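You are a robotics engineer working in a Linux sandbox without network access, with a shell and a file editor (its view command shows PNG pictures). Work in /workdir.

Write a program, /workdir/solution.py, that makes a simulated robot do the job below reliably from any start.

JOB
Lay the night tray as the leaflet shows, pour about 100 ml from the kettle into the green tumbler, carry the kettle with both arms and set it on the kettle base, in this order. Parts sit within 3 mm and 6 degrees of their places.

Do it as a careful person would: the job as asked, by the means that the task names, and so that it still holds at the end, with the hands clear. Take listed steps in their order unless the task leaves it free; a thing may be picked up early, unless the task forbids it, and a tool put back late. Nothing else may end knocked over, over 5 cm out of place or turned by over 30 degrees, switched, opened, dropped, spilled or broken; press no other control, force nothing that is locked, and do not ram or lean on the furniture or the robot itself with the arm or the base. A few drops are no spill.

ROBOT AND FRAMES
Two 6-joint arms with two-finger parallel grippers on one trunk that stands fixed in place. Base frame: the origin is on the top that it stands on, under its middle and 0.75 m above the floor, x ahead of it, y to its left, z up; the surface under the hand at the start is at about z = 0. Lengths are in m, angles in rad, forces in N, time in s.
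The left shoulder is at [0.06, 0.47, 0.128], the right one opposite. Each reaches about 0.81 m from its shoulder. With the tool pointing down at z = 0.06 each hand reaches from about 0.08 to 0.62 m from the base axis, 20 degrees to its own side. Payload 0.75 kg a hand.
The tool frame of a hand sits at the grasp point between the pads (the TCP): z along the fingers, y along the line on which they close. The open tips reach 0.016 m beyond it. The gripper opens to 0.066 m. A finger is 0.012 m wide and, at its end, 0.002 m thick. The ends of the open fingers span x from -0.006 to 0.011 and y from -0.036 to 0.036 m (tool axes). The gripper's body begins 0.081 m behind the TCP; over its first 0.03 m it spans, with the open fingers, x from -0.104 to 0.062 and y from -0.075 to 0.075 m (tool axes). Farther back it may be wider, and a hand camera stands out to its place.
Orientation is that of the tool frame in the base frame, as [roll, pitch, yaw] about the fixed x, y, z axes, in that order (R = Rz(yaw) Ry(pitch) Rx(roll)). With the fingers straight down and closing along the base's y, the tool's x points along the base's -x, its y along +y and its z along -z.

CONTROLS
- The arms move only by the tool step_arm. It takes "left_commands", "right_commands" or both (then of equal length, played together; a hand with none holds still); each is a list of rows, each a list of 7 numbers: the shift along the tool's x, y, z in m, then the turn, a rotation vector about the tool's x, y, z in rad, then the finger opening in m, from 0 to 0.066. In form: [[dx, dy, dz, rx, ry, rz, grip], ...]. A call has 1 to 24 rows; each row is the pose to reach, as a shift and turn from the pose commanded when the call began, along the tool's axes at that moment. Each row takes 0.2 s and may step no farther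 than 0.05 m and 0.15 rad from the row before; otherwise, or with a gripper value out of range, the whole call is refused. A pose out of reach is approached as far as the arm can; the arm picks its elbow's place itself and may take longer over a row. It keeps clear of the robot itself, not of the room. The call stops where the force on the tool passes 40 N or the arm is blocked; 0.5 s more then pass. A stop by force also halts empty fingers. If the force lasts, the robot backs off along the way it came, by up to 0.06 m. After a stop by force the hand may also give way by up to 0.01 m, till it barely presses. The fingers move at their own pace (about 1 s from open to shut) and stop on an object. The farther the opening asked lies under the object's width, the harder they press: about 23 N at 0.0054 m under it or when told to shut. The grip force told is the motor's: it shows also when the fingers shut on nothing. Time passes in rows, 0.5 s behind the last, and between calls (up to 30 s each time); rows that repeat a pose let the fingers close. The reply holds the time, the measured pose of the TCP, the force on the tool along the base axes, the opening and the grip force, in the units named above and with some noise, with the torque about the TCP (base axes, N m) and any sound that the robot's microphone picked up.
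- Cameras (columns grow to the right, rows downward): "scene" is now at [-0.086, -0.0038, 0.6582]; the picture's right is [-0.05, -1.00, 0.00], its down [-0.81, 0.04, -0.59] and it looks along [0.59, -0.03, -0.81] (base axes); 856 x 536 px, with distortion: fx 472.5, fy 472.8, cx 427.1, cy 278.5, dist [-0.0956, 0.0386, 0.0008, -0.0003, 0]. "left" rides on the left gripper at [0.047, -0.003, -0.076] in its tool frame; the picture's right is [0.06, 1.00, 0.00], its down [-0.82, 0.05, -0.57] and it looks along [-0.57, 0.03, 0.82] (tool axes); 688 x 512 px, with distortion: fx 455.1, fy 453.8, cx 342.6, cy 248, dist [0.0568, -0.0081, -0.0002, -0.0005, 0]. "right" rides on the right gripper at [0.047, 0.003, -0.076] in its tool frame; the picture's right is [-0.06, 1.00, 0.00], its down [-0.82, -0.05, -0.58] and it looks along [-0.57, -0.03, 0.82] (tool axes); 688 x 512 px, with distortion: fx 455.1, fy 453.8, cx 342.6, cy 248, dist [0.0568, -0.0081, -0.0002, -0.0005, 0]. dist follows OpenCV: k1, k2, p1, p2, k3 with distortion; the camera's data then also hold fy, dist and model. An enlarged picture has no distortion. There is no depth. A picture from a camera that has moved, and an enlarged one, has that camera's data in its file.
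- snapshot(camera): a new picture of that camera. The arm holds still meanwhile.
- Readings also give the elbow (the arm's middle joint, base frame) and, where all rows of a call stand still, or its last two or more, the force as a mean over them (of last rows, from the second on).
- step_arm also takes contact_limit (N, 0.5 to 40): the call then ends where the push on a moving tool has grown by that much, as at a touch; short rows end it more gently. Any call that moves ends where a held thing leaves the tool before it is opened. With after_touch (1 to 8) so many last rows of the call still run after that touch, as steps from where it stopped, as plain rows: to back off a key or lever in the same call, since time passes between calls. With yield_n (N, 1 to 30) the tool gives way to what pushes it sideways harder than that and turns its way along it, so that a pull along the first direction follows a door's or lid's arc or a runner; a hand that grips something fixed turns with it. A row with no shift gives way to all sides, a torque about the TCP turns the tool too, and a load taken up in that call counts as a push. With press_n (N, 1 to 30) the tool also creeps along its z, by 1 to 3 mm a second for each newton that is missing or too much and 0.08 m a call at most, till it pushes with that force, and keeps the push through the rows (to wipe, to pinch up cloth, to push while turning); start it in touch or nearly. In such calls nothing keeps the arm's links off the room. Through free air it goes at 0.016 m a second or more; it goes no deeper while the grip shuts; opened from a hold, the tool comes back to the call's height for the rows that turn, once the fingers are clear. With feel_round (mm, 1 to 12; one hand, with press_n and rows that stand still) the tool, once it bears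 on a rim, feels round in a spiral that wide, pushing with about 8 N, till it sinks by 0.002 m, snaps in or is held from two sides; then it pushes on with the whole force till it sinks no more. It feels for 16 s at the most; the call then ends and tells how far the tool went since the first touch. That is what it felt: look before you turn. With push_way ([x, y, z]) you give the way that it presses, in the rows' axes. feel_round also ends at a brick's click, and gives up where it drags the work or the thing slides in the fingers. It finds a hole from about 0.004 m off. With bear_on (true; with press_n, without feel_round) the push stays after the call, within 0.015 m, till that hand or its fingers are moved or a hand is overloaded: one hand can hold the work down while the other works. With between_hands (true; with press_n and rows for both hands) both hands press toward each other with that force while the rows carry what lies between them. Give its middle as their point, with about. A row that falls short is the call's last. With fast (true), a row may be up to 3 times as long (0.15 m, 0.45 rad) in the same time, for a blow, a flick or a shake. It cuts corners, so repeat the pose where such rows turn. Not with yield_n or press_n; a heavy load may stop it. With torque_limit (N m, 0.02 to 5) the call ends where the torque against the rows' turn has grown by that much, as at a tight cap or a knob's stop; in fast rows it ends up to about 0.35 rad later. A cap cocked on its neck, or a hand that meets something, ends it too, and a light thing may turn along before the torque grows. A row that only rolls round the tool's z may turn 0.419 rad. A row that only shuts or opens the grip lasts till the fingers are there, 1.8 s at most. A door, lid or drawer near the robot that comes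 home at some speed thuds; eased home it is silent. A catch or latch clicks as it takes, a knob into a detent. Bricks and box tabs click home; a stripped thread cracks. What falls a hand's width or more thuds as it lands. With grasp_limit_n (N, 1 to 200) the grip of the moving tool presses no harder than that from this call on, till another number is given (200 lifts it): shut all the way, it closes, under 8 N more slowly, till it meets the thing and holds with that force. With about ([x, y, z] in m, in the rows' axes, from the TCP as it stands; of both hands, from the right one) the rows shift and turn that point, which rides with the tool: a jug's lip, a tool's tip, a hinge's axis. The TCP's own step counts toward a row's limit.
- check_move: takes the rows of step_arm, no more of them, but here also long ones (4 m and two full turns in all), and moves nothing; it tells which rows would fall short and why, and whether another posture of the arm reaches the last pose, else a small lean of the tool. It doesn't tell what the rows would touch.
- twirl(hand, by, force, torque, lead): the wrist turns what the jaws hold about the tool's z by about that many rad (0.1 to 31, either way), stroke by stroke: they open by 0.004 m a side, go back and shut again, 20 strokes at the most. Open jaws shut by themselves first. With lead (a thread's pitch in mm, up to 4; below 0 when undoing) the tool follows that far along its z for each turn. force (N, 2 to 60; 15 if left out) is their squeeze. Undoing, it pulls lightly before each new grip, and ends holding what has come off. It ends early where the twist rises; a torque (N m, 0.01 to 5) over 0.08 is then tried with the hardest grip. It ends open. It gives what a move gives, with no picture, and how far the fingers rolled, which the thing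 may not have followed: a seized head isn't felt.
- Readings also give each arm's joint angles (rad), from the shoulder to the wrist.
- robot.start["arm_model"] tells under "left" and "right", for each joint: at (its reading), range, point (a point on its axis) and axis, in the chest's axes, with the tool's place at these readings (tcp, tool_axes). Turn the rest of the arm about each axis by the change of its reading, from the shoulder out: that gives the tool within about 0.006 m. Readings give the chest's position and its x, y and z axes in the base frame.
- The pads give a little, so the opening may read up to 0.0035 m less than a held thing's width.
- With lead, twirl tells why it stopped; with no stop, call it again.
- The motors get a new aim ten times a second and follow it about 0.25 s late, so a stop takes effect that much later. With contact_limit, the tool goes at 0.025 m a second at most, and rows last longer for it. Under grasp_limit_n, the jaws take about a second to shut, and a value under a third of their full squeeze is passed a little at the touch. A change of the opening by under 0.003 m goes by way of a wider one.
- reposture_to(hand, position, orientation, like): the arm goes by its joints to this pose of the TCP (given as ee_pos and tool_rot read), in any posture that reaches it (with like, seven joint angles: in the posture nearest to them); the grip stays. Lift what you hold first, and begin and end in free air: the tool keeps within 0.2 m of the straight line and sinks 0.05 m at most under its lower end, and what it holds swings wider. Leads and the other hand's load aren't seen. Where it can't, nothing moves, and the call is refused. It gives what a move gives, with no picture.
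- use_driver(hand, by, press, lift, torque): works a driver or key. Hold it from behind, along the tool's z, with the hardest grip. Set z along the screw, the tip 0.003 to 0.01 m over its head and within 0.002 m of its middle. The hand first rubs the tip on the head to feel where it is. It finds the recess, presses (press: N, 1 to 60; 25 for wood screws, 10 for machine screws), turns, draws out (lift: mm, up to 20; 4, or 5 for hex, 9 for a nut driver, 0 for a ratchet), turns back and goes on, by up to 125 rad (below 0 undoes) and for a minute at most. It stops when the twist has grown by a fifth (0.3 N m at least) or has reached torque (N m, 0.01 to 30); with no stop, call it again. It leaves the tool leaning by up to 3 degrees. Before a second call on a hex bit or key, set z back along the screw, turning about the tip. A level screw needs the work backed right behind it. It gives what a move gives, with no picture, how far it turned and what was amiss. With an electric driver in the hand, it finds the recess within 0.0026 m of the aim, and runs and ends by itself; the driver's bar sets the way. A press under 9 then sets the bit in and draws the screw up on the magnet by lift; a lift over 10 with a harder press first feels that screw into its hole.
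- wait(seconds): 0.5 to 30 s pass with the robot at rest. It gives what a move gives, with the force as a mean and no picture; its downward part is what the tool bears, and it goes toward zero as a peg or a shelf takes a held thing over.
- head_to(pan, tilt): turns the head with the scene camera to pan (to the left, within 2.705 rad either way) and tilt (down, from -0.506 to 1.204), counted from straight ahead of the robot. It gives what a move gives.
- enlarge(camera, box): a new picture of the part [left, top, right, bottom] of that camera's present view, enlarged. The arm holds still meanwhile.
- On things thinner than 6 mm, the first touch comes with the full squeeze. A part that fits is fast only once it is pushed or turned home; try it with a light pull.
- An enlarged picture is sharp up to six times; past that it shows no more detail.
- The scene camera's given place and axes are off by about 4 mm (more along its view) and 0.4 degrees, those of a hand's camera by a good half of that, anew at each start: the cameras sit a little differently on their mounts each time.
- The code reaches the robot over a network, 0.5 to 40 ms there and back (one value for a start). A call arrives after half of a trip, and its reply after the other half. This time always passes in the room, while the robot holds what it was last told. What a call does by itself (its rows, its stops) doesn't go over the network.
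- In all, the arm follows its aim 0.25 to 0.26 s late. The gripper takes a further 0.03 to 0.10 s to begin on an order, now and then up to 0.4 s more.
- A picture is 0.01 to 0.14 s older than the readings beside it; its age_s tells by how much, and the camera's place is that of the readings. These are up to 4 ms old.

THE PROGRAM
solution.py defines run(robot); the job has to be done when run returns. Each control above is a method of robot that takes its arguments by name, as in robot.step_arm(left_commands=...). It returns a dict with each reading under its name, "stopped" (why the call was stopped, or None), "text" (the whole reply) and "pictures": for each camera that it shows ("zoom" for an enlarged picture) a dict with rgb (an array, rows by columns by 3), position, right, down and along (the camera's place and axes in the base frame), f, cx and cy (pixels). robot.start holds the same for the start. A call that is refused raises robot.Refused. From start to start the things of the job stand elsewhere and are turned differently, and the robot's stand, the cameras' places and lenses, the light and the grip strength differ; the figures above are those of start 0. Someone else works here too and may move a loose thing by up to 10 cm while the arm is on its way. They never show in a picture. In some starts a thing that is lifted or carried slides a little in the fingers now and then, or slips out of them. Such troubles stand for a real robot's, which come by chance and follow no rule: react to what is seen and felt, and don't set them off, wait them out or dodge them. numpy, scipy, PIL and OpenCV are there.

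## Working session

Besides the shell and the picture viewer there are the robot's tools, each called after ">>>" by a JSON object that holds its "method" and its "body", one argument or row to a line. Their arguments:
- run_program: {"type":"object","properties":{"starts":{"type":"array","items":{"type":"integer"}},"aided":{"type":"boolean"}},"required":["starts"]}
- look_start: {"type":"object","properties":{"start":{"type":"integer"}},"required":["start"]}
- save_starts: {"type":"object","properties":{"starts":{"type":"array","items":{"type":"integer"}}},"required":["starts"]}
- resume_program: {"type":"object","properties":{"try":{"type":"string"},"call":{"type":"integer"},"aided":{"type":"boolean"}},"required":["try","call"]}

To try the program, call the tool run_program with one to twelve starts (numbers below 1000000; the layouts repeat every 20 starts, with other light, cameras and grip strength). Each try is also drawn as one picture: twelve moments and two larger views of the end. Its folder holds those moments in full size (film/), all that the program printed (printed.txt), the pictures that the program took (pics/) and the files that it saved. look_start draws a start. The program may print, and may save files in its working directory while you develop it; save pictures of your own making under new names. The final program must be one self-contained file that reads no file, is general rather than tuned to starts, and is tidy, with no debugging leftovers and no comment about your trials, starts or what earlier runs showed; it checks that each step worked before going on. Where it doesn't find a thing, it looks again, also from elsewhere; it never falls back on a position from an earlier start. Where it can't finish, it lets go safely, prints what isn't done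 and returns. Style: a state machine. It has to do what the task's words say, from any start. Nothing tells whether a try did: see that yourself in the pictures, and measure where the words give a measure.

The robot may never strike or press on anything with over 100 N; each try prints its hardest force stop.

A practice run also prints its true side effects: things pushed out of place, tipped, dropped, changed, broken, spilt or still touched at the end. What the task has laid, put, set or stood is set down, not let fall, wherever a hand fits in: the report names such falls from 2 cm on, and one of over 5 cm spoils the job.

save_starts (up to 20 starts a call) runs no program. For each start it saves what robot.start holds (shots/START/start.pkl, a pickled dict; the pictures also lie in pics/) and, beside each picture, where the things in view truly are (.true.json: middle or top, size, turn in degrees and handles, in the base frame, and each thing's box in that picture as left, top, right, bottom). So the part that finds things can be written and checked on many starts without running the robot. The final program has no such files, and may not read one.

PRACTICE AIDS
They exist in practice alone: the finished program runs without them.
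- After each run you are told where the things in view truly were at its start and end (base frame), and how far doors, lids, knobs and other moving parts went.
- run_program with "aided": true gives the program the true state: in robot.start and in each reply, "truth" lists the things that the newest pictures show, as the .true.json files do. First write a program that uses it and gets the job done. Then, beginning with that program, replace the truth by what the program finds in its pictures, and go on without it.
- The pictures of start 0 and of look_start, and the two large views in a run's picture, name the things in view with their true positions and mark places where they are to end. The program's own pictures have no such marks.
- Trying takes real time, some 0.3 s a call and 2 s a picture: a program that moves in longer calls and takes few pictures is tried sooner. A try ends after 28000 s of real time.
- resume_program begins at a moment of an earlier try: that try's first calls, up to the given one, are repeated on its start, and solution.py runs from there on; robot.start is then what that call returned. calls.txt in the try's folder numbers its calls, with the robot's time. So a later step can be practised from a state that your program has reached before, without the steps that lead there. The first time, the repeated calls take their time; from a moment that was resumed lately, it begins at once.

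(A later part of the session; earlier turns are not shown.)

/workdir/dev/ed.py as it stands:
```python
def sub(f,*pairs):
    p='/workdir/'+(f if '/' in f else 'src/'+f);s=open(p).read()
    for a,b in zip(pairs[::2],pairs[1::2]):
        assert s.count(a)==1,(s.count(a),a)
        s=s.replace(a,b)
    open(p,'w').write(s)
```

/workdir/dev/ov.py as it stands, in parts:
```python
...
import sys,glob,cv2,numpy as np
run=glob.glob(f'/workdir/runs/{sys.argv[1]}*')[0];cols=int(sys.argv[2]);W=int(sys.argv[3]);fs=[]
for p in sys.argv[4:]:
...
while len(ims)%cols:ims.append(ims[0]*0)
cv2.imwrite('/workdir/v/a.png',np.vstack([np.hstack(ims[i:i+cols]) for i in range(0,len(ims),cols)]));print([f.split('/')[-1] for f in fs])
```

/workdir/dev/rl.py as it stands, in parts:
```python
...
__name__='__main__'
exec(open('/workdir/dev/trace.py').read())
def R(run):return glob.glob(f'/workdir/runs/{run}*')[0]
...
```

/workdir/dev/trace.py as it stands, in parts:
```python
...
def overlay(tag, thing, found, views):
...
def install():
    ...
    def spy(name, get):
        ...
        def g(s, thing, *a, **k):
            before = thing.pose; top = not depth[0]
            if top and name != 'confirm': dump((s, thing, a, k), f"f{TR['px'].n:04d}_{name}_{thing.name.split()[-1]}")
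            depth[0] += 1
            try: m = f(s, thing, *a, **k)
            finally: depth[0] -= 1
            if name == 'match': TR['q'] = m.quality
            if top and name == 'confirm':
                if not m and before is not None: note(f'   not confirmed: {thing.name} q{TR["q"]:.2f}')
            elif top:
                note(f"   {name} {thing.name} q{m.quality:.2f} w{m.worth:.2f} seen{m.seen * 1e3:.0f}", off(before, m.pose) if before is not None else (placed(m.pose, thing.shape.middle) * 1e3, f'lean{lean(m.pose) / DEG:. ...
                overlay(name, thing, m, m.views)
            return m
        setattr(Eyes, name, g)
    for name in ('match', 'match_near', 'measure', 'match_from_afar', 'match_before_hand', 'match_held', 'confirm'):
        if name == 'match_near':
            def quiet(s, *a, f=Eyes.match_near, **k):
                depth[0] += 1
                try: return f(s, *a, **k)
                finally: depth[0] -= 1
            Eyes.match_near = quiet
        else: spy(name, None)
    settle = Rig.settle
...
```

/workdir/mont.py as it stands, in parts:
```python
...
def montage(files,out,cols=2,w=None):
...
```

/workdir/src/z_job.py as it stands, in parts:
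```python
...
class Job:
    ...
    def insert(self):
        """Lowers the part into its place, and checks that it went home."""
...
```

>>> {"method": "run_program", "body": {
  "starts": [40,43,45,48,49,52],
  "aided": true
}}

```text
start 40: the program ran to its end; ended at 298 s after 207 calls; force stops 0; side effects: nt card is still touched; picture: runs/015_start40/film.png
truly, at the start (base frame, m): bamboo night tray middle [0.254, 0.171, 0.008], turned -93.0 degrees; green tumbler middle [0.333, -0.034, 0.063], turned -134.0 degrees; camomile tin middle [0.13, 0.008, 0.031], turned -178.0 degrees; mini honey jar middle [0.56, 0.103, 0.023], turned 165.0 degrees; card holder middle [0.246, -0.075, 0.023], turned 1.0 degrees; good night card middle [0.305, -0.22, 0.038], turned -90.0 degrees; kettle middle [0.482, 0.258, 0.108], turned -93.0 degrees; kettle base middle [0.483, 0.285, 0.012], turned -93.0 degrees; kettle lid middle [0.484, 0.286, 0.192], turned to -0.0 degrees (shut 0.0, open 80.0); kettle switch middle [0.478, 0.184, 0.197], turned to 0.0 degrees (shut 0.0, open 14.0); mug middle [0.26, -0.445, 0.043], turned -125.0 degrees; lid middle [0.535, -0.62, 0.21], turned -80.0 degrees; mug middle [0.3, -0.585, 0.043], turned -140.0 degrees; sugar pot middle [0.425, -0.545, 0.021], turned -90.0 degrees; lid middle [0.53, -0.73, 0.21], turned -110.0 degrees; glass middle [0.405, 0.444, 0.05], turned -70.0 degrees
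truly, at the end (base frame, m): bamboo night tray middle [0.254, 0.171, 0.008], turned -93.0 degrees; green tumbler middle [0.333, -0.035, 0.063], turned -134.0 degrees; camomile tin middle [0.13, 0.008, 0.031], turned -178.0 degrees; mini honey jar middle [0.56, 0.103, 0.023], turned 165.0 degrees; card holder middle [0.216, 0.122, 0.02], turned 86.0 degrees; good night card middle [0.214, 0.121, 0.065], turned -93.0 degrees; kettle middle [0.482, 0.258, 0.108], turned -93.0 degrees; night board middle [0.264, -0.136, 0.011], turned -90.0 degrees; kettle switch middle [0.478, 0.184, 0.197], turned to 0.0 degrees (shut 0.0, open 14.0); mug middle [0.26, -0.445, 0.043], turned -125.0 degrees; kettle lid middle [0.484, 0.286, 0.192], turned to -0.0 degrees (shut 0.0, open 80.0); mug middle [0.3, -0.585, 0.043], turned -140.0 degrees; glass middle [0.405, 0.444, 0.05], turned -70.0 degrees; kettle cord middle [0.592, 0.156, 0.004]; night tray leaflet middle [0.512, -0.275, 0.133], turned -90.0 degrees; teaspoon middle [0.2, -0.645, 0.007], turned 94.0 degrees
truly, parts that move: kettle lid turns from 0 (shut) to 80 (open) degrees: -0 at the start, -0 to -0 on the way, -0 at the end; kettle switch turns from 0 (shut) to 14 (open) degrees: 0 at the start, 0 to 0 on the way, 0 at the end; spray trigger turns from 0 (shut) to 20 (open) degrees: -0 at the start, -0 to -0 on the way, -0 at the end
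Not done: laying the card, laying the tin, laying the honey jar, laying the tumbler

start 43: the program ran to its end; ended at 279 s after 172 calls; force stops 0; side effects: nt tin is still touched; picture: runs/015_start43/film.png
truly, at the start (base frame, m): bamboo night tray middle [0.265, 0.066, 0.008], turned -92.0 degrees; green tumbler middle [0.296, -0.121, 0.063], turned 175.0 degrees; camomile tin middle [0.228, -0.21, 0.039], turned 144.0 degrees; mini honey jar middle [0.171, -0.14, 0.026], turned -167.0 degrees; card holder middle [0.37, -0.342, 0.015], turned -104.0 degrees; good night card middle [0.305, -0.32, 0.038], turned -90.0 degrees; kettle middle [0.482, 0.158, 0.108], turned -93.0 degrees; kettle base middle [0.483, 0.185, 0.012], turned -93.0 degrees; kettle switch middle [0.478, 0.084, 0.197], turned to 0.0 degrees (shut 0.0, open 14.0); kettle lid middle [0.484, 0.186, 0.192], turned to -0.0 degrees (shut 0.0, open 80.0); night board middle [0.265, -0.235, 0.011], turned -90.0 degrees; glass middle [0.405, 0.344, 0.05], turned -70.0 degrees
truly, at the end (base frame, m): bamboo night tray middle [0.265, 0.066, 0.008], turned -92.0 degrees; green tumbler middle [0.296, -0.121, 0.063], turned 175.0 degrees; camomile tin middle [0.289, 0.057, 0.063], turned 88.0 degrees; mini honey jar middle [0.171, -0.14, 0.026], turned -167.0 degrees; card holder middle [0.228, 0.018, 0.02], turned -92.0 degrees; good night card middle [0.227, 0.018, 0.049], turned -92.0 degrees; kettle middle [0.482, 0.158, 0.108], turned -93.0 degrees; kettle base middle [0.483, 0.185, 0.012], turned -93.0 degrees; kettle switch middle [0.478, 0.084, 0.197], turned to 0.0 degrees (shut 0.0, open 14.0); kettle lid middle [0.484, 0.186, 0.192], turned to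 -0.0 degrees (shut 0.0, open 80.0); night board middle [0.265, -0.235, 0.011], turned -90.0 degrees; spray trigger middle [0.452, 0.498, 0.167], turned to -0.0 degrees (shut 0.0, open 20.0); glass middle [0.405, 0.344, 0.05], turned -70.0 degrees; kettle cord middle [0.592, 0.056, 0.004]; coiled cord middle [0.423, 0.641, 0.264]; spray bottle middle [0.429, 0.494, 0.103], turned -170.0 degrees
truly, parts that move: kettle switch turns from 0 (shut) to 14 (open) degrees: 0 at the start, 0 to 0 on the way, 0 at the end; kettle lid turns from 0 (shut) to 80 (open) degrees: -0 at the start, -0 to -0 on the way, -0 at the end; spray trigger turns from 0 (shut) to 20 (open) degrees: -0 at the start, -0 to -0 on the way, -0 at the end
align: the right arm cannot reach along that line
recover: the right arm cannot reach along that line
recover: the right arm cannot reach along that line
recover: the right arm cannot reach along that line
recover: the right arm cannot reach along that line
recover: the right arm cannot reach along that line
recover: the right arm cannot reach along that line
recover: the right arm cannot reach along that line
recover: the right arm cannot reach along that line
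Not done: laying the tin, laying the honey jar, laying the tumbler

start 45: the program ran to its end; ended at 560 s after 418 calls; force stops 0; side effects: none; picture: runs/015_start45/film.png
truly, at the start (base frame, m): bamboo night tray middle [0.199, 0.016, 0.008], turned -97.0 degrees; green tumbler middle [0.031, -0.108, 0.055], turned -106.0 degrees; camomile tin middle [0.323, -0.443, 0.031], turned 77.0 degrees; mini honey jar middle [0.371, -0.111, 0.023], turned -129.0 degrees; card holder middle [0.284, -0.161, 0.023], turned 57.0 degrees; good night card middle [0.255, -0.37, 0.038], turned -90.0 degrees; kettle middle [0.432, 0.108, 0.108], turned -93.0 degrees; kettle base middle [0.434, 0.135, 0.012], turned -93.0 degrees; coiled cord middle [0.373, 0.591, 0.264]; spray trigger middle [0.39, 0.418, 0.167], turned to -0.0 degrees (shut 0.0, open 20.0); kettle switch middle [0.428, 0.034, 0.197], turned to 0.0 degrees (shut 0.0, open 14.0); spray bottle middle [0.369, 0.408, 0.103], turned -154.0 degrees; red cloth middle [0.366, 0.514, 0.011], its own corners [[0.321, 0.45, 0.006], [0.303, 0.457, 0.007], [0.434, 0.487, 0.009], [0.447, 0.496, 0.006]], 44% lying open; tray middle [0.401, 0.485, 0.01], turned -81.0 degrees; glass middle [0.355, 0.294, 0.05], turned -70.0 degrees; night board middle [0.215, -0.285, 0.011], turned -90.0 degrees
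truly, at the end (base frame, m): bamboo night tray middle [0.199, 0.016, 0.008], turned -97.0 degrees; green tumbler middle [0.209, 0.091, 0.06], turned 173.0 degrees; camomile tin middle [0.222, 0.006, 0.036], turned -7.0 degrees; mini honey jar middle [0.214, -0.072, 0.028], turned 150.0 degrees; card holder middle [0.159, -0.029, 0.02], turned 83.0 degrees; good night card middle [0.159, -0.029, 0.049], turned -97.0 degrees; kettle middle [0.434, 0.108, 0.108], turned -93.0 degrees; kettle base middle [0.434, 0.136, 0.012], turned -93.0 degrees; spray trigger middle [0.39, 0.418, 0.167], turned to -0.0 degrees (shut 0.0, open 20.0); coiled cord middle [0.373, 0.591, 0.264]; hair dryer middle [0.41, 0.574, 0.418], turned -89.0 degrees; spray bottle middle [0.369, 0.408, 0.103], turned -154.0 degrees; glass middle [0.355, 0.294, 0.05], turned -70.0 degrees; night board middle [0.213, -0.286, 0.011], turned -90.0 degrees; night tray leaflet middle [0.462, -0.425, 0.133], turned -90.0 degrees; kettle lid middle [0.435, 0.135, 0.192], turned to -0.0 degrees (shut 0.0, open 80.0)
truly, parts that move: spray trigger turns from 0 (shut) to 20 (open) degrees: -0 at the start, -0 to -0 on the way, -0 at the end; kettle switch turns from 0 (shut) to 14 (open) degrees: 0 at the start, 0 to 0 on the way, 0 at the end; kettle lid turns from 0 (shut) to 80 (open) degrees: -0 at the start, -0 to -0 on the way, -0 at the end; kettle socket switch turns from 0 (shut) to 14 (open) degrees: 14 at the start, 14 to 14 on the way, 14 at the end
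106 ml are in the tumbler

start 48: the program ran to its end; ended at 472 s after 317 calls; force stops 0; side effects: none; picture: runs/015_start48/film.png
truly, at the start (base frame, m): bamboo night tray middle [0.27, 0.121, 0.008], turned -94.0 degrees; green tumbler middle [0.434, -0.079, 0.028], turned -86.0 degrees; camomile tin middle [0.37, -0.185, 0.031], turned 92.0 degrees; mini honey jar middle [0.24, -0.129, 0.031], turned -85.0 degrees; card holder middle [0.362, -0.389, 0.015], turned 20.0 degrees; good night card middle [0.305, -0.27, 0.038], turned -90.0 degrees; kettle middle [0.482, 0.208, 0.108], turned -93.0 degrees; kettle base middle [0.483, 0.235, 0.012], turned -93.0 degrees; coiled cord middle [0.423, 0.691, 0.264]; spray trigger middle [0.501, 0.531, 0.167], turned to -0.0 degrees (shut 0.0, open 20.0); mug middle [0.26, -0.495, 0.043], turned -125.0 degrees; glass middle [0.405, 0.394, 0.05], turned -70.0 degrees; kettle lid middle [0.484, 0.236, 0.192], turned to -0.0 degrees (shut 0.0, open 80.0); lid middle [0.535, -0.67, 0.21], turned -80.0 degrees; mug middle [0.3, -0.635, 0.043], turned -140.0 degrees; spray bottle middle [0.479, 0.525, 0.103], turned -167.0 degrees
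truly, at the end (base frame, m): bamboo night tray middle [0.269, 0.125, 0.008], turned -95.0 degrees; green tumbler middle [0.248, 0.268, 0.039], turned -157.0 degrees; camomile tin middle [0.288, 0.115, 0.039], turned 175.0 degrees; mini honey jar middle [0.288, 0.039, 0.028], turned -33.0 degrees; card holder middle [0.23, 0.078, 0.02], turned 85.0 degrees; good night card middle [0.23, 0.076, 0.049], turned -95.0 degrees; kettle middle [0.482, 0.208, 0.108], turned -93.0 degrees; kettle base middle [0.483, 0.235, 0.012], turned -93.0 degrees; mug middle [0.26, -0.495, 0.043], turned -125.0 degrees; kettle lid middle [0.484, 0.236, 0.192], turned to -0.0 degrees (shut 0.0, open 80.0); glass middle [0.405, 0.394, 0.05], turned -70.0 degrees; spray trigger middle [0.501, 0.531, 0.167], turned to -0.0 degrees (shut 0.0, open 20.0); coiled cord middle [0.423, 0.691, 0.264]; kettle switch middle [0.478, 0.134, 0.197], turned to 0.0 degrees (shut 0.0, open 14.0); night tray leaflet middle [0.512, -0.325, 0.133], turned -90.0 degrees; night board middle [0.265, -0.185, 0.011], turned -90.0 degrees
truly, parts that move: spray trigger turns from 0 (shut) to 20 (open) degrees: -0 at the start, -0 to -0 on the way, -0 at the end; kettle lid turns from 0 (shut) to 80 (open) degrees: -0 at the start, -0 to -0 on the way, -0 at the end; kettle switch turns from 0 (shut) to 14 (open) degrees: 0 at the start, 0 to 0 on the way, 0 at the end; left desk drawer slides from 0 (shut) to 350 (open) mm: 0 at the start, 0 to 0 on the way, 0 at the end; middle desk drawer slides from 0 (shut) to 350 (open) mm: 0 at the start, 0 to 0 on the way, 0 at the end
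choose: no way to take the tin
choose: no way to take the tin
choose: no way to take the tin
choose: no way to take the tin
choose: no way to take the tin
choose: no way to take the tin
choose: no way to take the tin
Not done: laying the tin, laying the tumbler

start 49: the program ran to its end; ended at 286 s after 201 calls; force stops 0; side effects: nt card is still touched; picture: runs/015_start49/film.png
truly, at the start (base frame, m): bamboo night tray middle [0.26, 0.16, 0.008], turned -90.0 degrees; green tumbler middle [0.304, -0.026, 0.063], turned -169.0 degrees; camomile tin middle [0.464, 0.047, 0.031], turned 31.0 degrees; mini honey jar middle [0.157, 0.08, 0.023], turned 143.0 degrees; card holder middle [0.225, -0.22, 0.023], turned -90.0 degrees; good night card middle [0.305, -0.22, 0.038], turned -90.0 degrees; kettle middle [0.482, 0.258, 0.108], turned -93.0 degrees; kettle base middle [0.483, 0.285, 0.012], turned -93.0 degrees; kettle lid middle [0.484, 0.286, 0.192], turned to -0.0 degrees (shut 0.0, open 80.0); kettle switch middle [0.478, 0.184, 0.197], turned to 0.0 degrees (shut 0.0, open 14.0); mug middle [0.26, -0.445, 0.043], turned -125.0 degrees; lid middle [0.535, -0.62, 0.21], turned -80.0 degrees; mug middle [0.3, -0.585, 0.043], turned -140.0 degrees; sugar pot middle [0.425, -0.545, 0.021], turned -90.0 degrees; lid middle [0.53, -0.73, 0.21], turned -110.0 degrees; still water bottle middle [0.535, -0.62, 0.107], turned -80.0 degrees
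truly, at the end (base frame, m): bamboo night tray middle [0.26, 0.161, 0.008], turned -90.0 degrees; green tumbler middle [0.304, -0.026, 0.063], turned -169.0 degrees; camomile tin middle [0.464, 0.047, 0.031], turned 31.0 degrees; mini honey jar middle [0.157, 0.08, 0.023], turned 143.0 degrees; card holder middle [0.226, 0.111, 0.02], turned 90.0 degrees; good night card middle [0.226, 0.11, 0.063], turned -89.0 degrees; kettle middle [0.482, 0.258, 0.108], turned -93.0 degrees; kettle base middle [0.483, 0.285, 0.012], turned -93.0 degrees; night board middle [0.265, -0.135, 0.011], turned -90.0 degrees; kettle switch middle [0.478, 0.184, 0.197], turned to 0.0 degrees (shut 0.0, open 14.0); kettle lid middle [0.484, 0.286, 0.192], turned to -0.0 degrees (shut 0.0, open 80.0); middle desk drawer middle [0.12, -0.152, -0.122], slid to 0.0 (shut 0.0, open 0.35); glass middle [0.405, 0.444, 0.05], turned -70.0 degrees; kettle cord middle [0.592, 0.156, 0.004]; spray bottle middle [0.43, 0.589, 0.103], turned -162.0 degrees; coiled cord middle [0.423, 0.741, 0.264]
truly, parts that move: kettle lid turns from 0 (shut) to 80 (open) degrees: -0 at the start, -0 to -0 on the way, -0 at the end; kettle switch turns from 0 (shut) to 14 (open) degrees: 0 at the start, 0 to 0 on the way, 0 at the end; spray trigger turns from 0 (shut) to 20 (open) degrees: -0 at the start, -0 to -0 on the way, -0 at the end; middle desk drawer slides from 0 (shut) to 350 (open) mm: 0 at the start, 0 to 0 on the way, 0 at the end; left desk drawer slides from 0 (shut) to 350 (open) mm: 0 at the start, 0 to 0 on the way, 0 at the end
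Not done: laying the card, laying the tin, laying the honey jar, laying the tumbler

start 52: the program ran to its end; ended at 300 s after 209 calls; force stops 0; side effects: nt card is still touched; picture: runs/015_start52/film.png
truly, at the start (base frame, m): bamboo night tray middle [0.26, 0.06, 0.008], turned -90.0 degrees; green tumbler middle [0.152, -0.045, 0.055], turned -1.0 degrees; camomile tin middle [0.464, -0.023, 0.031], turned 113.0 degrees; mini honey jar middle [0.365, -0.163, 0.023], turned 147.0 degrees; card holder middle [0.089, -0.166, 0.015], turned 41.0 degrees; good night card middle [0.305, -0.32, 0.038], turned -90.0 degrees; kettle middle [0.482, 0.158, 0.108], turned -93.0 degrees; kettle base middle [0.483, 0.185, 0.012], turned -93.0 degrees; kettle switch middle [0.478, 0.084, 0.197], turned to 0.0 degrees (shut 0.0, open 14.0); kettle lid middle [0.484, 0.186, 0.192], turned to -0.0 degrees (shut 0.0, open 80.0); mug middle [0.26, -0.545, 0.043], turned -125.0 degrees; night tray leaflet middle [0.512, -0.375, 0.133], turned -90.0 degrees; mug middle [0.3, -0.685, 0.043], turned -140.0 degrees; lid middle [0.535, -0.72, 0.21], turned -80.0 degrees; sugar pot middle [0.425, -0.645, 0.021], turned -90.0 degrees; night board middle [0.265, -0.235, 0.011], turned -90.0 degrees
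truly, at the end (base frame, m): bamboo night tray middle [0.26, 0.06, 0.008], turned -90.0 degrees; green tumbler middle [0.152, -0.045, 0.055], turned -1.0 degrees; camomile tin middle [0.464, -0.023, 0.031], turned 113.0 degrees; mini honey jar middle [0.365, -0.163, 0.023], turned 147.0 degrees; card holder middle [0.226, 0.009, 0.02], turned -90.0 degrees; good night card middle [0.227, 0.006, 0.063], turned -90.0 degrees; kettle middle [0.482, 0.158, 0.108], turned -93.0 degrees; night board middle [0.264, -0.236, 0.011], turned -90.0 degrees; kettle switch middle [0.478, 0.084, 0.197], turned to 0.0 degrees (shut 0.0, open 14.0); kettle lid middle [0.484, 0.186, 0.192], turned to -0.0 degrees (shut 0.0, open 80.0); mug middle [0.26, -0.545, 0.043], turned -125.0 degrees; night tray leaflet middle [0.512, -0.375, 0.133], turned -90.0 degrees; kettle cord middle [0.592, 0.056, 0.004]; glass middle [0.405, 0.344, 0.05], turned -70.0 degrees; mug middle [0.3, -0.685, 0.043], turned -140.0 degrees
truly, parts that move: kettle switch turns from 0 (shut) to 14 (open) degrees: 0 at the start, 0 to 0 on the way, 0 at the end; kettle lid turns from 0 (shut) to 80 (open) degrees: -0 at the start, -0 to -0 on the way, -0 at the end; spray trigger turns from 0 (shut) to 20 (open) degrees: -0 at the start, -0 to -0 on the way, -0 at the end; wall socket switch turns from 0 (shut) to 14 (open) degrees: 0 at the start, 0 to 0 on the way, 0 at the end
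Not done: laying the card, laying the tin, laying the honey jar, laying the tumbler
```

```bash
cd /workdir
cat dev/tr.sh; awk '/REACH_KETTLE/{p=1} p' runs/015_start45/trace.txt | cut -c1-190 | grep -v "carry [0-9][0-9]*\.[0-9] .*XXX" | head -150
```

```text
#!/bin/bash
# tr.sh run from to
awk -v a=$2 -v b=${3:-99999} '$1>=a && $1<=b' /workdir/runs/$1*/trace.txt | sed -e 's/  */ /g' -e 's/\[ /[/g' -e 's/ \]/]/g' -e 's/ w0.00//' -e 's/ real[0-9]* cpu[0-9]*//' -e 's/np.float64(\([0-9.]\{5\}\)[0-9]*)/\1/' -e 's/(array(//' | cut -c1-170
 223 REACH_KETTLE tumbler clock368 real1048 cpu52
 223    pour turn30 [(array([ 68.,   0., 188.]), array([ 1.7,  1.7, -9.7]), np.float64(0.15)), (array([113.,   0.,  80.]), array([-9.3,  3. , -2. ]), np.float64(-0.3))]
 230    match kettle q0.43 w0.00 seen2044 [3.  0.5 0.5]mm [-0.5 -1.4 -1.3]deg
 231    settle 1 calls [-0.1 -1.3 -0.8] [0.2 0.  0.1]
 232    settle 1 calls [ 1.  -0.7  1.6] [-0.3 -0.2  0.2]
 233    settle 1 calls [-0.3 -1.3  2.6] [ 0.5 -0.2  0.2]
 234    settle 1 calls [-0.6 -0.9  2.7] [ 0.1  0.1 -0. ]
 234 GRASP_KETTLE tumbler clock397 real1097 cpu56
 236    grip (0.0,) ['40.9 27.7N', '32.7 28.3N']
 239    match kettle q0.46 w0.00 seen1371 [-3.4  4.1  0.6]mm [1.5 1.7 1.1]deg
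 240    carry -9.0 felt1.2 t400.6 miss [1. 1. 2. 1. 1. 2.] off [0. 0. 1. 0. 0. 1.] w [40.6, 32.7] F [-5.  8. -6. -3. -7.  1.] [([0.432, 0.108, 0.108], -92.0, 0)]
 241    carry -7.5 felt1.4 t401.4 miss [ 0.  2.  4. -0.  1.  5.] off [1. 1. 3. 0. 1. 3.] w [40.6, 32.7] F [ -6.  14. -10.   1.  -6.  -5.] [([0.433, 0.108, 0.109], -92.0, 0)]
 242    carry -5.0 felt1.8 t402.1 miss [ 0.  2.  1. -1.  0.  2.] off [1. 2. 3. 0. 1. 4.] w [40.6, 32.7] F [ -8.  12. -11.  -0.  -7.  -4.] [([0.434, 0.108, 0.119], -92.0, 1)]
 243    carry -2.0 felt1.9 t403.1 miss [ 0.  2.  1. -1.  0.  2.] off [ 1.  2.  4. -0.  1.  4.] w [40.6, 32.7] F [ -7.  12. -12.  -0.  -7.  -6.] [([0.434, 0.108, 0.127], -92.0, 1)]
 244    carry 0.0 felt1.8 t403.8 miss [ 0.  1.  0. -1. -0.  1.] off [ 1.  3.  4. -0.  1.  5.] w [40.6, 32.7] F [ -7.  12. -11.   1.  -6.  -5.] [([0.434, 0.109, 0.133], -92.0, 1)]
 247    match kettle q0.48 w0.00 seen1361 [-0.8 -2.2 -0.6]mm [-2.1 -0.2  0.3]deg
 247 BRING_KETTLE tumbler clock404 real1129 cpu56
 249    carry 4.4 felt3.6 t405.5 miss [ 1. -0.  2.  1. -1.  2.] off [ 1.  2.  5. -0. -0.  6.] w [40.6, 32.7] F [ 5. -2. -5.  6.  0. -5.] [([0.424, 0.103, 0.131], -91.0, 4)]
 250    carry 8.9 felt7.6 t407.1 miss [-0. -1. -0.  0. -2.  1.] off [ 1.  2.  5.  0. -1.  6.] w [40.6, 32.7] F [ 6. -3. -4.  4.  2. -6.] [([0.412, 0.094, 0.138], -89.0, 9)]
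 251    carry 13.3 felt11.9 t408.9 miss [1. 2. 0. 2. 0. 1.] off [ 1.  3.  5.  1. -1.  7.] w [40.6, 32.7] F [ 5. -3. -4.  6.  1. -5.] [([0.392, 0.074, 0.146], -86.0, 13)]
 252    carry 17.8 felt17.0 t410.9 miss [-2. -1. -2. -1. -1. -1.] off [-0.  2.  4.  0. -2.  7.] w [40.6, 32.7] F [ 1.  2. -9.  6.  2. -4.] [([0.37, 0.052, 0.166], -81.0, 18)]
 253    carry 22.2 felt20.9 t412.8 miss [-1.  0. -1.  1. -1.  0.] off [-0.  2.  3.  1. -2.  7.] w [40.6, 32.7] F [ 1. -2. -7.  4.  1. -4.] [([0.34, 0.026, 0.189], -76.0, 22)]
 254    carry 26.7 felt25.7 t414.7 miss [-3.  0. -2. -1.  0. -2.] off [-2.  2.  2. -0. -2.  6.] w [40.6, 32.7] F [ 2. -7. -4.  0. -2. -4.] [([0.316, 0.003, 0.208], -72.0, 27)]
 255    carry 31.1 felt30.5 t416.5 miss [-1. -1.  2. -0. -1.  2.] off [-3.  2.  3. -0. -3.  7.] w [40.6, 32.7] F [ 4. -6. -3. -0. -1. -7.] [([0.294, -0.014, 0.215], -68.0, 32)]
 256    carry 35.6 felt34.9 t418.0 miss [-1. -0.  1.  1.  0.  1.] off [-4.  2.  3.  0. -3.  7.] w [40.6, 32.7] F [ 4. -8. -3. -0.  2. -8.] [([0.279, -0.025, 0.218], -65.0, 36)]
 257    carry 40.0 felt39.7 t419.4 miss [-2. -1. -0. -0.  0. -1.] off [-5.  1.  3. -0. -2.  7.] w [40.6, 32.7] F [ 3. -7. -3. -1.  0. -7.] [([0.271, -0.03, 0.222], -64.0, 41)]
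 260    match kettle q0.53 w0.00 seen1235 [ 1.5  0.3 -0.2]mm [ 0.7 -0.9  1. ]deg
 261 TILT tumbler clock419 real1181 cpu57
 263    carry 44.0 felt43.4 t421.4 miss [-1. -1.  0.  0. -0.  0.] off [-5.  1.  3.  0. -3.  7.] w [40.6, 32.7] F [ 3. -6. -3. -0. -2. -7.] [([0.27, -0.029, 0.218], -65.0, 44)]
 266    flow False seen1.00 q25 0.0050 n [158, 10, 0, 0]
 267    carry 48.0 felt47.8 t424.8 miss [ 1. -1. -1.  2.  0. -1.] off [-5.  0.  2.  1. -2.  6.] w [40.6, 32.7] F [ 3. -7. -4. -6. -2. -6.] [([0.268, -0.028, 0.212], -65.0, 48)]
 270    flow False seen1.00 q25 0.0051 n [211, 18, 3, 0]
 271    carry 51.6 felt53.3 t428.0 miss [-1. -2. -0.  0. -0. -5.] off [-5. -1.  2.  2. -3.  4.] w [40.6, 32.7] F [ 4. -5. -2. -8. -4. -8.] [([0.269, -0.027, 0.21], -66.0, 53)]
 274    flow False seen1.00 q25 0.0051 n [160, 12, 2, 0]
 275    carry 54.8 felt56.0 t431.0 miss [ 0.  0.  1.  0.  1. -2.] off [-5. -1.  3.  2. -2.  2.] w [40.6, 32.3] F [ 4. -6. -3. -8. -5. -7.] [([0.267, -0.026, 0.205], -65.0, 56)]
 278    flow False seen1.00 q25 0.0054 n [158, 12, 0, 0]
 279    carry 57.7 felt58.1 t434.0 miss [ 1. -0.  1.  1. -0. -0.] off [-4. -1.  4.  2. -2.  2.] w [40.3, 32.3] F [ 4. -7. -2. -6. -3. -7.] [([0.265, -0.023, 0.202], -65.0, 58)]
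 282    flow False seen0.94 q25 0.0049 n [133, 8, 0, 0]
 283    carry 60.2 felt59.9 t437.1 miss [ 1. -0.  0. -0. -1. -0.] off [-4. -1.  4.  2. -3.  2.] w [40.3, 32.3] F [ 4. -8. -2. -8. -2. -9.] [([0.264, -0.019, 0.2], -66.0, 60)]
 286    flow False seen0.83 q25 0.0048 n [113, 3, 0, 0]
 287    carry 62.5 felt61.7 t440.1 miss [ 1. -0. -1.  0. -1. -0.] off [-3. -1.  4.  3. -3.  2.] w [40.3, 32.3] F [ 2. -8. -3. -6. -3. -8.] [([0.262, -0.017, 0.201], -66.0, 62)]
 290    flow False seen0.71 q25 0.0048 n [100, 10, 0, 0]
 291    carry 64.6 felt63.5 t442.9 miss [ 1.  0. -1. -0. -1.  1.] off [-3. -1.  3.  3. -3.  2.] w [40.3, 32.3] F [  3.  -8.  -2.  -6.  -1. -10.] [([0.262, -0.015, 0.201], -65.0, 64)]
 294    flow False seen0.67 q25 0.0049 n [101, 3, 0, 0]
 295    carry 66.4 felt65.4 t445.7 miss [ 0. -0. -1. -0. -0.  1.] off [-2. -1.  3.  2. -3.  2.] w [40.3, 32.3] F [  4.  -9.  -2.  -6.  -2. -10.] [([0.261, -0.014, 0.203], -66.0, 66)]
 298    flow False seen0.66 q25 0.0047 n [76, 2, 0, 0]
 299    carry 68.1 felt67.2 t448.5 miss [ 0.  1. -0. -1.  0.  1.] off [-2. -1.  3.  2. -3.  3.] w [40.3, 32.3] F [  2.  -7.  -1.  -5.  -3. -10.] [([0.26, -0.013, 0.204], -66.0, 67)]
 302    flow False seen0.64 q25 0.0051 n [144, 5, 0, 0]
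 303    carry 69.8 felt68.7 t451.3 miss [ 0.  1. -1. -1.  0.  1.] off [-2. -0.  2.  1. -3.  3.] w [40.3, 32.3] F [  2.  -6.  -0.  -5.  -4. -11.] [([0.259, -0.011, 0.207], -66.0, 69)]
 306    flow False seen0.68 q25 0.0052 n [103, 6, 1, 0]
 307    carry 71.5 felt70.6 t454.1 miss [-0.  1. -1. -1.  0.  0.] off [-2.  0.  2.  0. -3.  3.] w [40.3, 32.3] F [  2.  -6.  -1.  -5.  -6. -11.] [([0.258, -0.009, 0.211], -66.0, 71)]
 310    flow False seen0.72 q25 0.0051 n [123, 3, 0, 0]
 311    carry 73.2 felt72.2 t457.0 miss [ 1.  0. -0.  0.  0.  1.] off [-1.  0.  2.  1. -3.  4.] w [40.3, 32.3] F [  1.  -8.  -1.  -4.  -3. -11.] [([0.256, -0.007, 0.213], -66.0, 72)]
 314    flow False seen0.75 q25 0.0054 n [106, 4, 0, 0]
 315    carry 74.9 felt73.7 t459.9 miss [ 0. -0. -0. -1. -1.  1.] off [-1.  0.  1.  0. -3.  4.] w [40.3, 32.3] F [  2.  -6.  -1.  -4.  -5. -11.] [([0.256, -0.004, 0.216], -67.0, 74)]
 318    flow True seen0.82 q25 0.0060 n [414, 206, 160, 123]
 318 FILL tumbler clock462 real1436 cpu59
 319    level -42 0ml t461.6
 320    carry 75.5 felt74.4 t462.6 miss [-0. -0. -1. -1. -1.  0.] off [-1. -0.  1. -0. -4.  4.] w [40.3, 32.3] F [  1.  -6.  -0.  -4.  -5. -12.] [([0.255, -0.003, 0.218], -67.0, 75)]
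 322    level -17 0ml t463.9
 324    level 12 5ml t465.3
 326    level 11 3ml t466.7
 327    carry 76.1 felt75.3 t467.7 miss [ 0. -0.  1. -0. -0.  1.] off [-1. -0.  1. -0. -4.  5.] w [40.3, 32.3] F [  1.  -6.  -1.  -3.  -3. -10.] [([0.254, -0.003, 0.218], -67.0, 76)]
 329    level 24 26ml t469.0
 331    level 27 32ml t470.4
 333    level 30 37ml t471.9
 335    level 33 43ml t473.3
 337    level 36 48ml t474.7
 339    level 35 47ml t476.1
 340    carry 76.7 felt76.0 t476.9 miss [ 1.  0.  0. -0. -0.  1.] off [-1. -0.  1. -1. -4.  6.] w [40.3, 32.3] F [  2.  -4.  -1.  -3.  -4. -12.] [([0.255, -0.002, 0.219], -68.0, 76)]
 342    level 39 54ml t478.2
 344    level 41 58ml t479.6
 346    level 42 60ml t481.1
 347    carry 77.3 felt77.0 t481.9 miss [ 1.  0. -1.  1. -0. -1.] off [ 0. -0.  1. -0. -4.  5.] w [40.3, 32.3] F [ -0.  -7.  -1.  -3.  -4. -12.] [([0.254, -0.002, 0.221], -69.0, 77)]
 349    level 46 67ml t483.2
 351    level 50 75ml t484.6
 353    level 55 85ml t486.1
 355    level 59 92ml t487.5
 357    level 54 83ml t488.9
 358    carry 77.9 felt77.8 t489.7 miss [ 1.  0. -0.  0. -0. -1.] off [ 1.  0.  1. -0. -4.  5.] w [40.3, 32.3] F [ -0.  -9.  -0.  -2.  -3. -11.] [([0.253, -0.002, 0.222], -69.0, 78)]
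 360    level 56 87ml t491.0
 361    carry 78.5 felt78.4 t491.9 miss [ 0. -0.  0. -0. -1. -0.] off [ 1.  0.  1. -0. -5.  4.] w [39.9, 32.3] F [  1.  -7.   0.  -3.  -3. -12.] [([0.254, 0.0, 0.223], -70.0, 79)]
 363    level 60 94ml t493.2
 365    level 61 96ml t494.6
 366    carry 79.1 felt79.1 t495.6 miss [ 0.  0.  0. -0. -0. -1.] off [ 1.  0.  1. -0. -5.  4.] w [39.9, 32.3] F [  1.  -9.  -0.  -3.  -2. -12.] [([0.253, 0.0, 0.224], -70.0, 79)]
 368    level 82 139ml t496.9
 368 MEASURE tumbler clock497 real1822 cpu62
 369    carry 73.2 felt72.7 t498.7 miss [ 0. -1.  0. -1. -1.  0.] off [ 1. -0.  1. -1. -5.  4.] w [39.9, 32.3] F [-1.  2. -4.  3.  8. -2.] [([0.257, -0.006, 0.214], -67.0, 73)]
 370    carry 73.2 felt72.6 t499.5 miss [ 0. -0.  0. -0. -0.  1.] off [ 2. -0.  1. -1. -5.  4.] w [39.9, 32.3] F [-2. -1. -2.  4.  9. -3.] [([0.257, -0.007, 0.213], -67.0, 73)]
 372    level 66 106ml t502.0
 372 RETURN_KETTLE tumbler clock502 real1843 cpu62
 373    carry 68.4 felt68.7 t503.6 miss [ 0.  1.  1. -0.  1. -1.] off [ 2.  1.  2. -1. -5.  3.] w [39.9, 32.3] F [-2.  3. -4.  4.  6. -2.] [([0.26, -0.014, 0.206], -66.0, 69)]
 374    carry 63.5 felt64.0 t505.2 miss [ 2. -0.  0.  1. -1. -2.] off [ 3.  0.  2. -0. -5.  2.] w [39.9, 32.3] F [-1.  1. -5.  5.  8. -1.] [([0.262, -0.018, 0.202], -66.0, 64)]
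 375    carry 58.6 felt59.5 t506.7 miss [ 1.  0.  2. -0.  0. -1.] off [ 3.  1.  3. -0. -5.  2.] w [39.6, 32.3] F [-2.  2. -8.  4.  8. -1.] [([0.265, -0.023, 0.202], -65.0, 60)]
 376    carry 53.7 felt54.1 t508.3 miss [-2.  1.  1. -2.  1. -1.] off [ 2.  1.  3. -1. -4.  1.] w [39.6, 32.3] F [-1.  2. -8.  4.  7. -2.] [([0.27, -0.026, 0.207], -66.0, 54)]
 377    carry 48.8 felt49.9 t509.8 miss [-0.  0.  0. -1.  1. -3.] off [ 2.  1.  3. -2. -4. -1.] w [39.6, 32.3] F [ -1.   4. -10.   3.   4.  -1.] [([0.27, -0.028, 0.212], -66.0, 50)]
 378    carry 43.9 felt44.0 t511.6 miss [ 0.  0.  1. -1.  0. -0.] off [ 2.  1.  4. -2. -3. -1.] w [39.6, 32.3] F [ -3.   5. -10.   5.   4.   1.] [([0.271, -0.029, 0.219], -66.0, 44)]
 379    carry 39.1 felt39.8 t513.1 miss [ 2.  1. -0.  1.  2. -3.] off [ 3.  2.  4. -2. -2. -2.] w [39.6, 32.3] F [ -3.   7. -11.   2.   1.   2.] [([0.272, -0.031, 0.222], -66.0, 40)]
 380    carry 34.2 felt34.5 t514.4 miss [ 2.  1.  1.  1.  2. -1.] off [ 4.  3.  4. -2. -1. -3.] w [39.6, 32.3] F [ -5.   7. -13.   3.  -0.   2.] [([0.283, -0.023, 0.219], -68.0, 35)]
 381    carry 29.3 felt29.1 t516.1 miss [ 1.  1. -0.  1.  1. -1.] off [ 5.  4.  4. -1. -0. -3.] w [39.6, 32.3] F [ -5.   6. -12.   3.   0.   3.] [([0.301, -0.009, 0.214], -70.0, 29)]
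 382    carry 24.4 felt24.0 t518.0 miss [-1.  0. -1. -1.  1. -1.] off [ 4.  4.  3. -2. -0. -4.] w [39.6, 32.3] F [-3.  1. -8.  2. -2.  4.] [([0.328, 0.013, 0.201], -75.0, 24)]
 383    carry 19.5 felt19.7 t520.2 miss [-0. -1.  3.  0.  1.  3.] off [ 4.  4.  5. -1.  0. -3.] w [39.6, 32.3] F [-1.  0. -5. -2. -6. -1.] [([0.358, 0.041, 0.171], -80.0, 20)]
 384    carry 14.6 felt14.9 t522.5 miss [-1. -0.  0. -1.  1. -0.] off [ 3.  4.  5. -2.  1. -3.] w [39.6, 32.3] F [ -7.   8. -13.  -1.  -7.   3.] [([0.388, 0.067, 0.151], -86.0, 15)]
 385    carry 9.8 felt9.9 t524.5 miss [-1. -0.  0. -0.  1. -0.] off [ 3.  3.  6. -2.  2. -3.] w [39.3, 32.3] F [ -8.  10. -14.  -2.  -8.   3.] [([0.411, 0.088, 0.139], -90.0, 10)]
 386    carry 4.9 felt4.1 t526.2 miss [ 0. -0. -1.  0. -1. -0.] off [ 3.  3.  5. -2.  1. -4.] w [39.3, 32.7] F [ -7.  11. -12.  -3.  -9.   3.] [([0.424, 0.102, 0.135], -93.0, 4)]
 387    carry 0.0 felt1.5 t527.8 miss [-1.  0. -1. -0. -1. -0.] off [ 3.  3.  5. -2.  0. -4.] w [39.3, 32.7] F [ -7.  12. -13.  -3.  -9.   3.] [([0.433, 0.108, 0.135], -94.0, 2)]
 387 SET_DOWN tumbler clock528 real1890 cpu62
 388    carry -3.0 felt1.4 t528.7 miss [ 1.  0.  1.  1. -1.  2.] off [ 3.  3.  5. -1. -0. -3.] w [39.3, 32.3] F [ 6. -5. -4.  3. -2.  2.] [([0.432, 0.108, 0.125], -95.0, 2)]
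 391    match kettle q0.46 w0.00 seen1318 [-0.6  0.8 -0.6]mm [-0.3  0.6 -1.9]deg
 392    carry -3.0 felt1.2 t529.9 miss [2. 1. 3. 2. 0. 3.] off [ 4.  4.  7. -0.  0. -1.] w [39.3, 32.3] F [ 5. -3. -6. -4. -8.  0.] [([0.43, 0.107, 0.124], -93.0, 2)]
 395    match kettle q0.44 w0.00 seen1362 [-0.4 -1.2 -0. ]mm [-0.5 -0.1  1.1]deg
 396    carry -3.0 felt1.0 t531.2 miss [1. 1. 1. 1. 1. 1.] off [ 5.  5.  7.  0.  0. -0.] w [39.3, 32.3] F [ 5. -4. -7.  5.  1. -3.] [([0.432, 0.107, 0.126], -94.0, 2)]
 399    match kettle q0.47 w0.00 seen1312 [0.2 1.6 1.2]mm [ 0.6 -0.  -1.1]deg
 400    carry -6.0 felt0.7 t532.7 miss [ 1. -2. -4.  1. -1. -4.] off [ 5.  4.  6.  1. -0. -2.] w [39.3, 32.7] F [ 4. -4. -4. -2. -7.  2.] [([0.431, 0.109, 0.121], -93.0, 2)]
 401    carry -8.5 felt0.8 t533.5 miss [ 0. -2. -1.  1. -0. -2.] off [ 5.  3.  5.  1. -0. -3.] w [39.3, 32.7] F [ 5. -4. -7. -2. -7.  2.] [([0.432, 0.108, 0.113], -93.0, 2)]
 402    carry -10.5 felt0.7 t534.3 miss [-1. -1. -3.  0. -0. -3.] off [ 5.  3.  5.  1. -0. -3.] w [39.3, 32.7] F [ 5. -5. -4. -5. -8.  5.] [([0.432, 0.108, 0.11], -93.0, 1)]
 403    carry -12.0 felt0.6 t535.2 miss [-1. -1. -6. -0. -1. -6.] off [ 5.  3.  5.  1. -0. -3.] w [39.3, 32.7] F [ 4. -7. -3. -3. -4.  5.] [([0.433, 0.108, 0.109], -93.0, 1)]
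 404    carry -12.5 felt0.6 t536.0 miss [-2. -2. -7. -1. -2. -7.] off [ 5.  3.  5.  1. -0. -3.] w [39.3, 32.7] F [ 7. -9. -3. -6. -6.  8.] [([0.433, 0.109, 0.109], -92.0, 1)]
 407    match kettle q0.48 w0.00 seen1307 [-0.1 -2.4 -0. ]mm [-0.8  0.2  1.7]deg
 407 LET_GO tumbler clock536 real1927 cpu64
 409    grip (0.066,) ['66.0 0.0N', '65.7 0.0N']
 411 LOOK tumbler clock543 real1937 cpu64
 417    match card holder q0.73 w0.00 seen78 [0.1 0.4 0.2]mm [-0.3 -0.   0. ]deg
 417    match card q0.41 w0.00 seen397 [-15.5  -0.5  -0.3]mm [-3.5 -0.4 -0.1]deg
 417    match card q0.41 w0.00 seen396 [-15.4  -0.2   0.2]mm [-2.9 -0.2 -0. ]deg
 417    match card q0.31 w0.00 seen383 [-15.4  -0.3  -0.2]mm [ 0.6  0.5 -0. ]deg
 417    match card q0.30 w0.00 seen382 [-15.4  -0.1   0.2]mm [ 1.1  0.5 -0. ]deg
 417    match card q0.30 w0.00 seen366 [-15.4  -0.1  -0.2]mm [ 4.9  0.6 -0.1]deg
 417    match card q0.40 w0.00 seen397 [-12.9  -0.5  -0.3]mm [-3.5 -0.  -0. ]deg
 417    match card q0.39 w0.00 seen396 [-12.8  -0.2   0.2]mm [-2.9 -0.1  0. ]deg
 417    match card q0.27 w0.00 seen383 [-12.2  -0.3  -0.2]mm [ 0.6  0.2 -0. ]deg
 417    match card q0.28 w0.00 seen382 [-13.   -0.1   0.2]mm [ 1.1  0.1 -0. ]deg
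 417    match card q0.27 w0.00 seen366 [-12.2  -0.1  -0.2]mm [ 4.8 -0.2  0.1]deg
 417    match card q0.41 w0.00 seen397 [-8.7 -0.5 -0.3]mm [-3.6 -0.2 -0. ]deg
 417    match card q0.41 w0.00 seen396 [-9.  -0.2  0.2]mm [-2.9 -0.4 -0.1]deg
 417    match card q0.30 w0.00 seen381 [-8.4 -0.3 -0.3]mm [0.6 0.3 0. ]deg
 417    match card q0.28 w0.00 seen381 [-8.6 -0.   0.2]mm [ 1.1 -0.  -0.1]deg
 417    match card q0.27 w0.00 seen366 [-8.1 -0.1 -0.2]mm [ 4.8 -0.1  0. ]deg
 417    match card q0.43 w0.00 seen398 [-5.8 -0.5 -0.3]mm [-3.6 -0.2 -0. ]deg
 417    match card q0.43 w0.00 seen395 [-6.1 -0.2  0.2]mm [-3.  -0.2 -0. ]deg
 417    match card q0.34 w0.00 seen382 [-4.3 -0.3 -0.3]mm [ 0.6 -0.1 -0. ]deg
 417    match card q0.35 w0.00 seen381 [-4.3 -0.1  0.2]mm [ 1.  -0.1 -0. ]deg
 417    match card q0.31 w0.00 seen366 [-4.7 -0.2 -0.2]mm [ 4.6 -0.  -0. ]deg
 417    match card q0.48 w0.00 seen398 [-2.8 -0.6 -0.3]mm [-3.6  0.2  0.1]deg
 417    match card q0.46 w0.00 seen392 [-3.  -0.   0.2]mm [-2.6  0.5 -0. ]deg
 417    match card q0.43 w0.00 seen390 [-2.8  0.1  0.3]mm [-0.8 -0.1 -0. ]deg
 417    match card q0.38 w0.00 seen381 [-2.9 -0.1  0.2]mm [ 1.  -0.2 -0. ]deg
 417    match card q0.32 w0.00 seen366 [-2.9 -0.1 -0.2]mm [ 4.7 -0.5  0. ]deg
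 417    match card q0.64 w0.00 seen397 [-0.3 -0.5 -0.3]mm [-3.6 -0.1 -0. ]deg
 417    match card q0.59 w0.00 seen390 [-0.3  0.1 -0.3]mm [-1.2 -0.2 -0. ]deg
```

View /workdir/runs/015_start45/film.png

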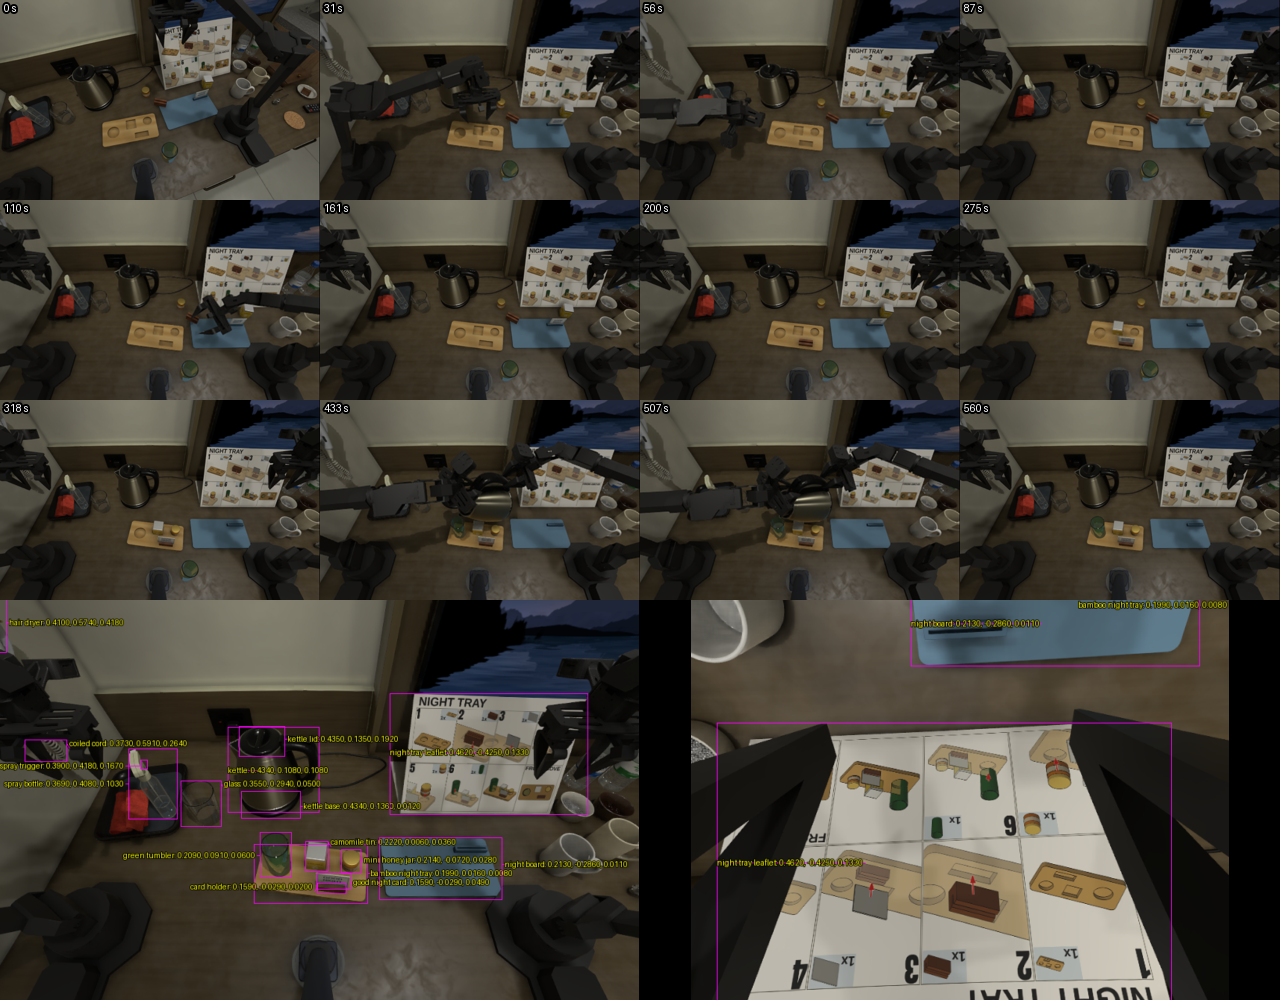

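```bash
cd /workdir; python - <<'E'
import sys;sys.path.insert(0,'dev')
from ed import sub
sub('dev/trace.py',"'match_held', 'confirm'):","'match_held', 'confirm', 'match_seated'):","overlay(name, thing, m, m.views)","overlay(name[6:] or name, thing, m, m.views)")
sub('dev/tr.sh',"| cut -c1-170","| awk '!(/ match card q/ \&\& $1==last){print} {last=/ match card q/?$1:0}' | cut -c1-170".replace('\\&','&'))
E
cat > dev/w1.py <<'E'
# w1.py run ref n1 n2 ... : raw zooms + blueness diffs
import sys,glob,cv2,numpy as np
sys.path.insert(0,'/workdir');from mont import montage
R=glob.glob(f'/workdir/runs/{sys.argv[1]}*')[0];ref=int(sys.argv[2]);N=[int(a) for a in sys.argv[3:]]
I=lambda n:cv2.imread(f'{R}/vw/{n:04d}.png').astype(np.float32)
f=lambda n:np.log(cv2.GaussianBlur(I(n),(0,0),2)+4)
a,b=[],[]
for n in N:
    d=f(n)-f(ref);im=I(n)[:,230:630];im=np.clip(im*120/im.mean(),0,255).astype(np.uint8);cv2.putText(im,str(n),(5,30),0,1,(0,255,255),2);a.append(im)
    b.append(np.repeat(np.clip(128+600*(d[...,0]-d[...,1])[:,230:630,None],0,255).astype(np.uint8),3,2))
montage(a+b,'/workdir/v/a.png',len(N),1700//len(N))
E
python dev/w1.py 015_start45 314 337 346 355 357 365 368 372
```

```text
<stdin>:4: SyntaxWarning: invalid escape sequence '\&'
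```

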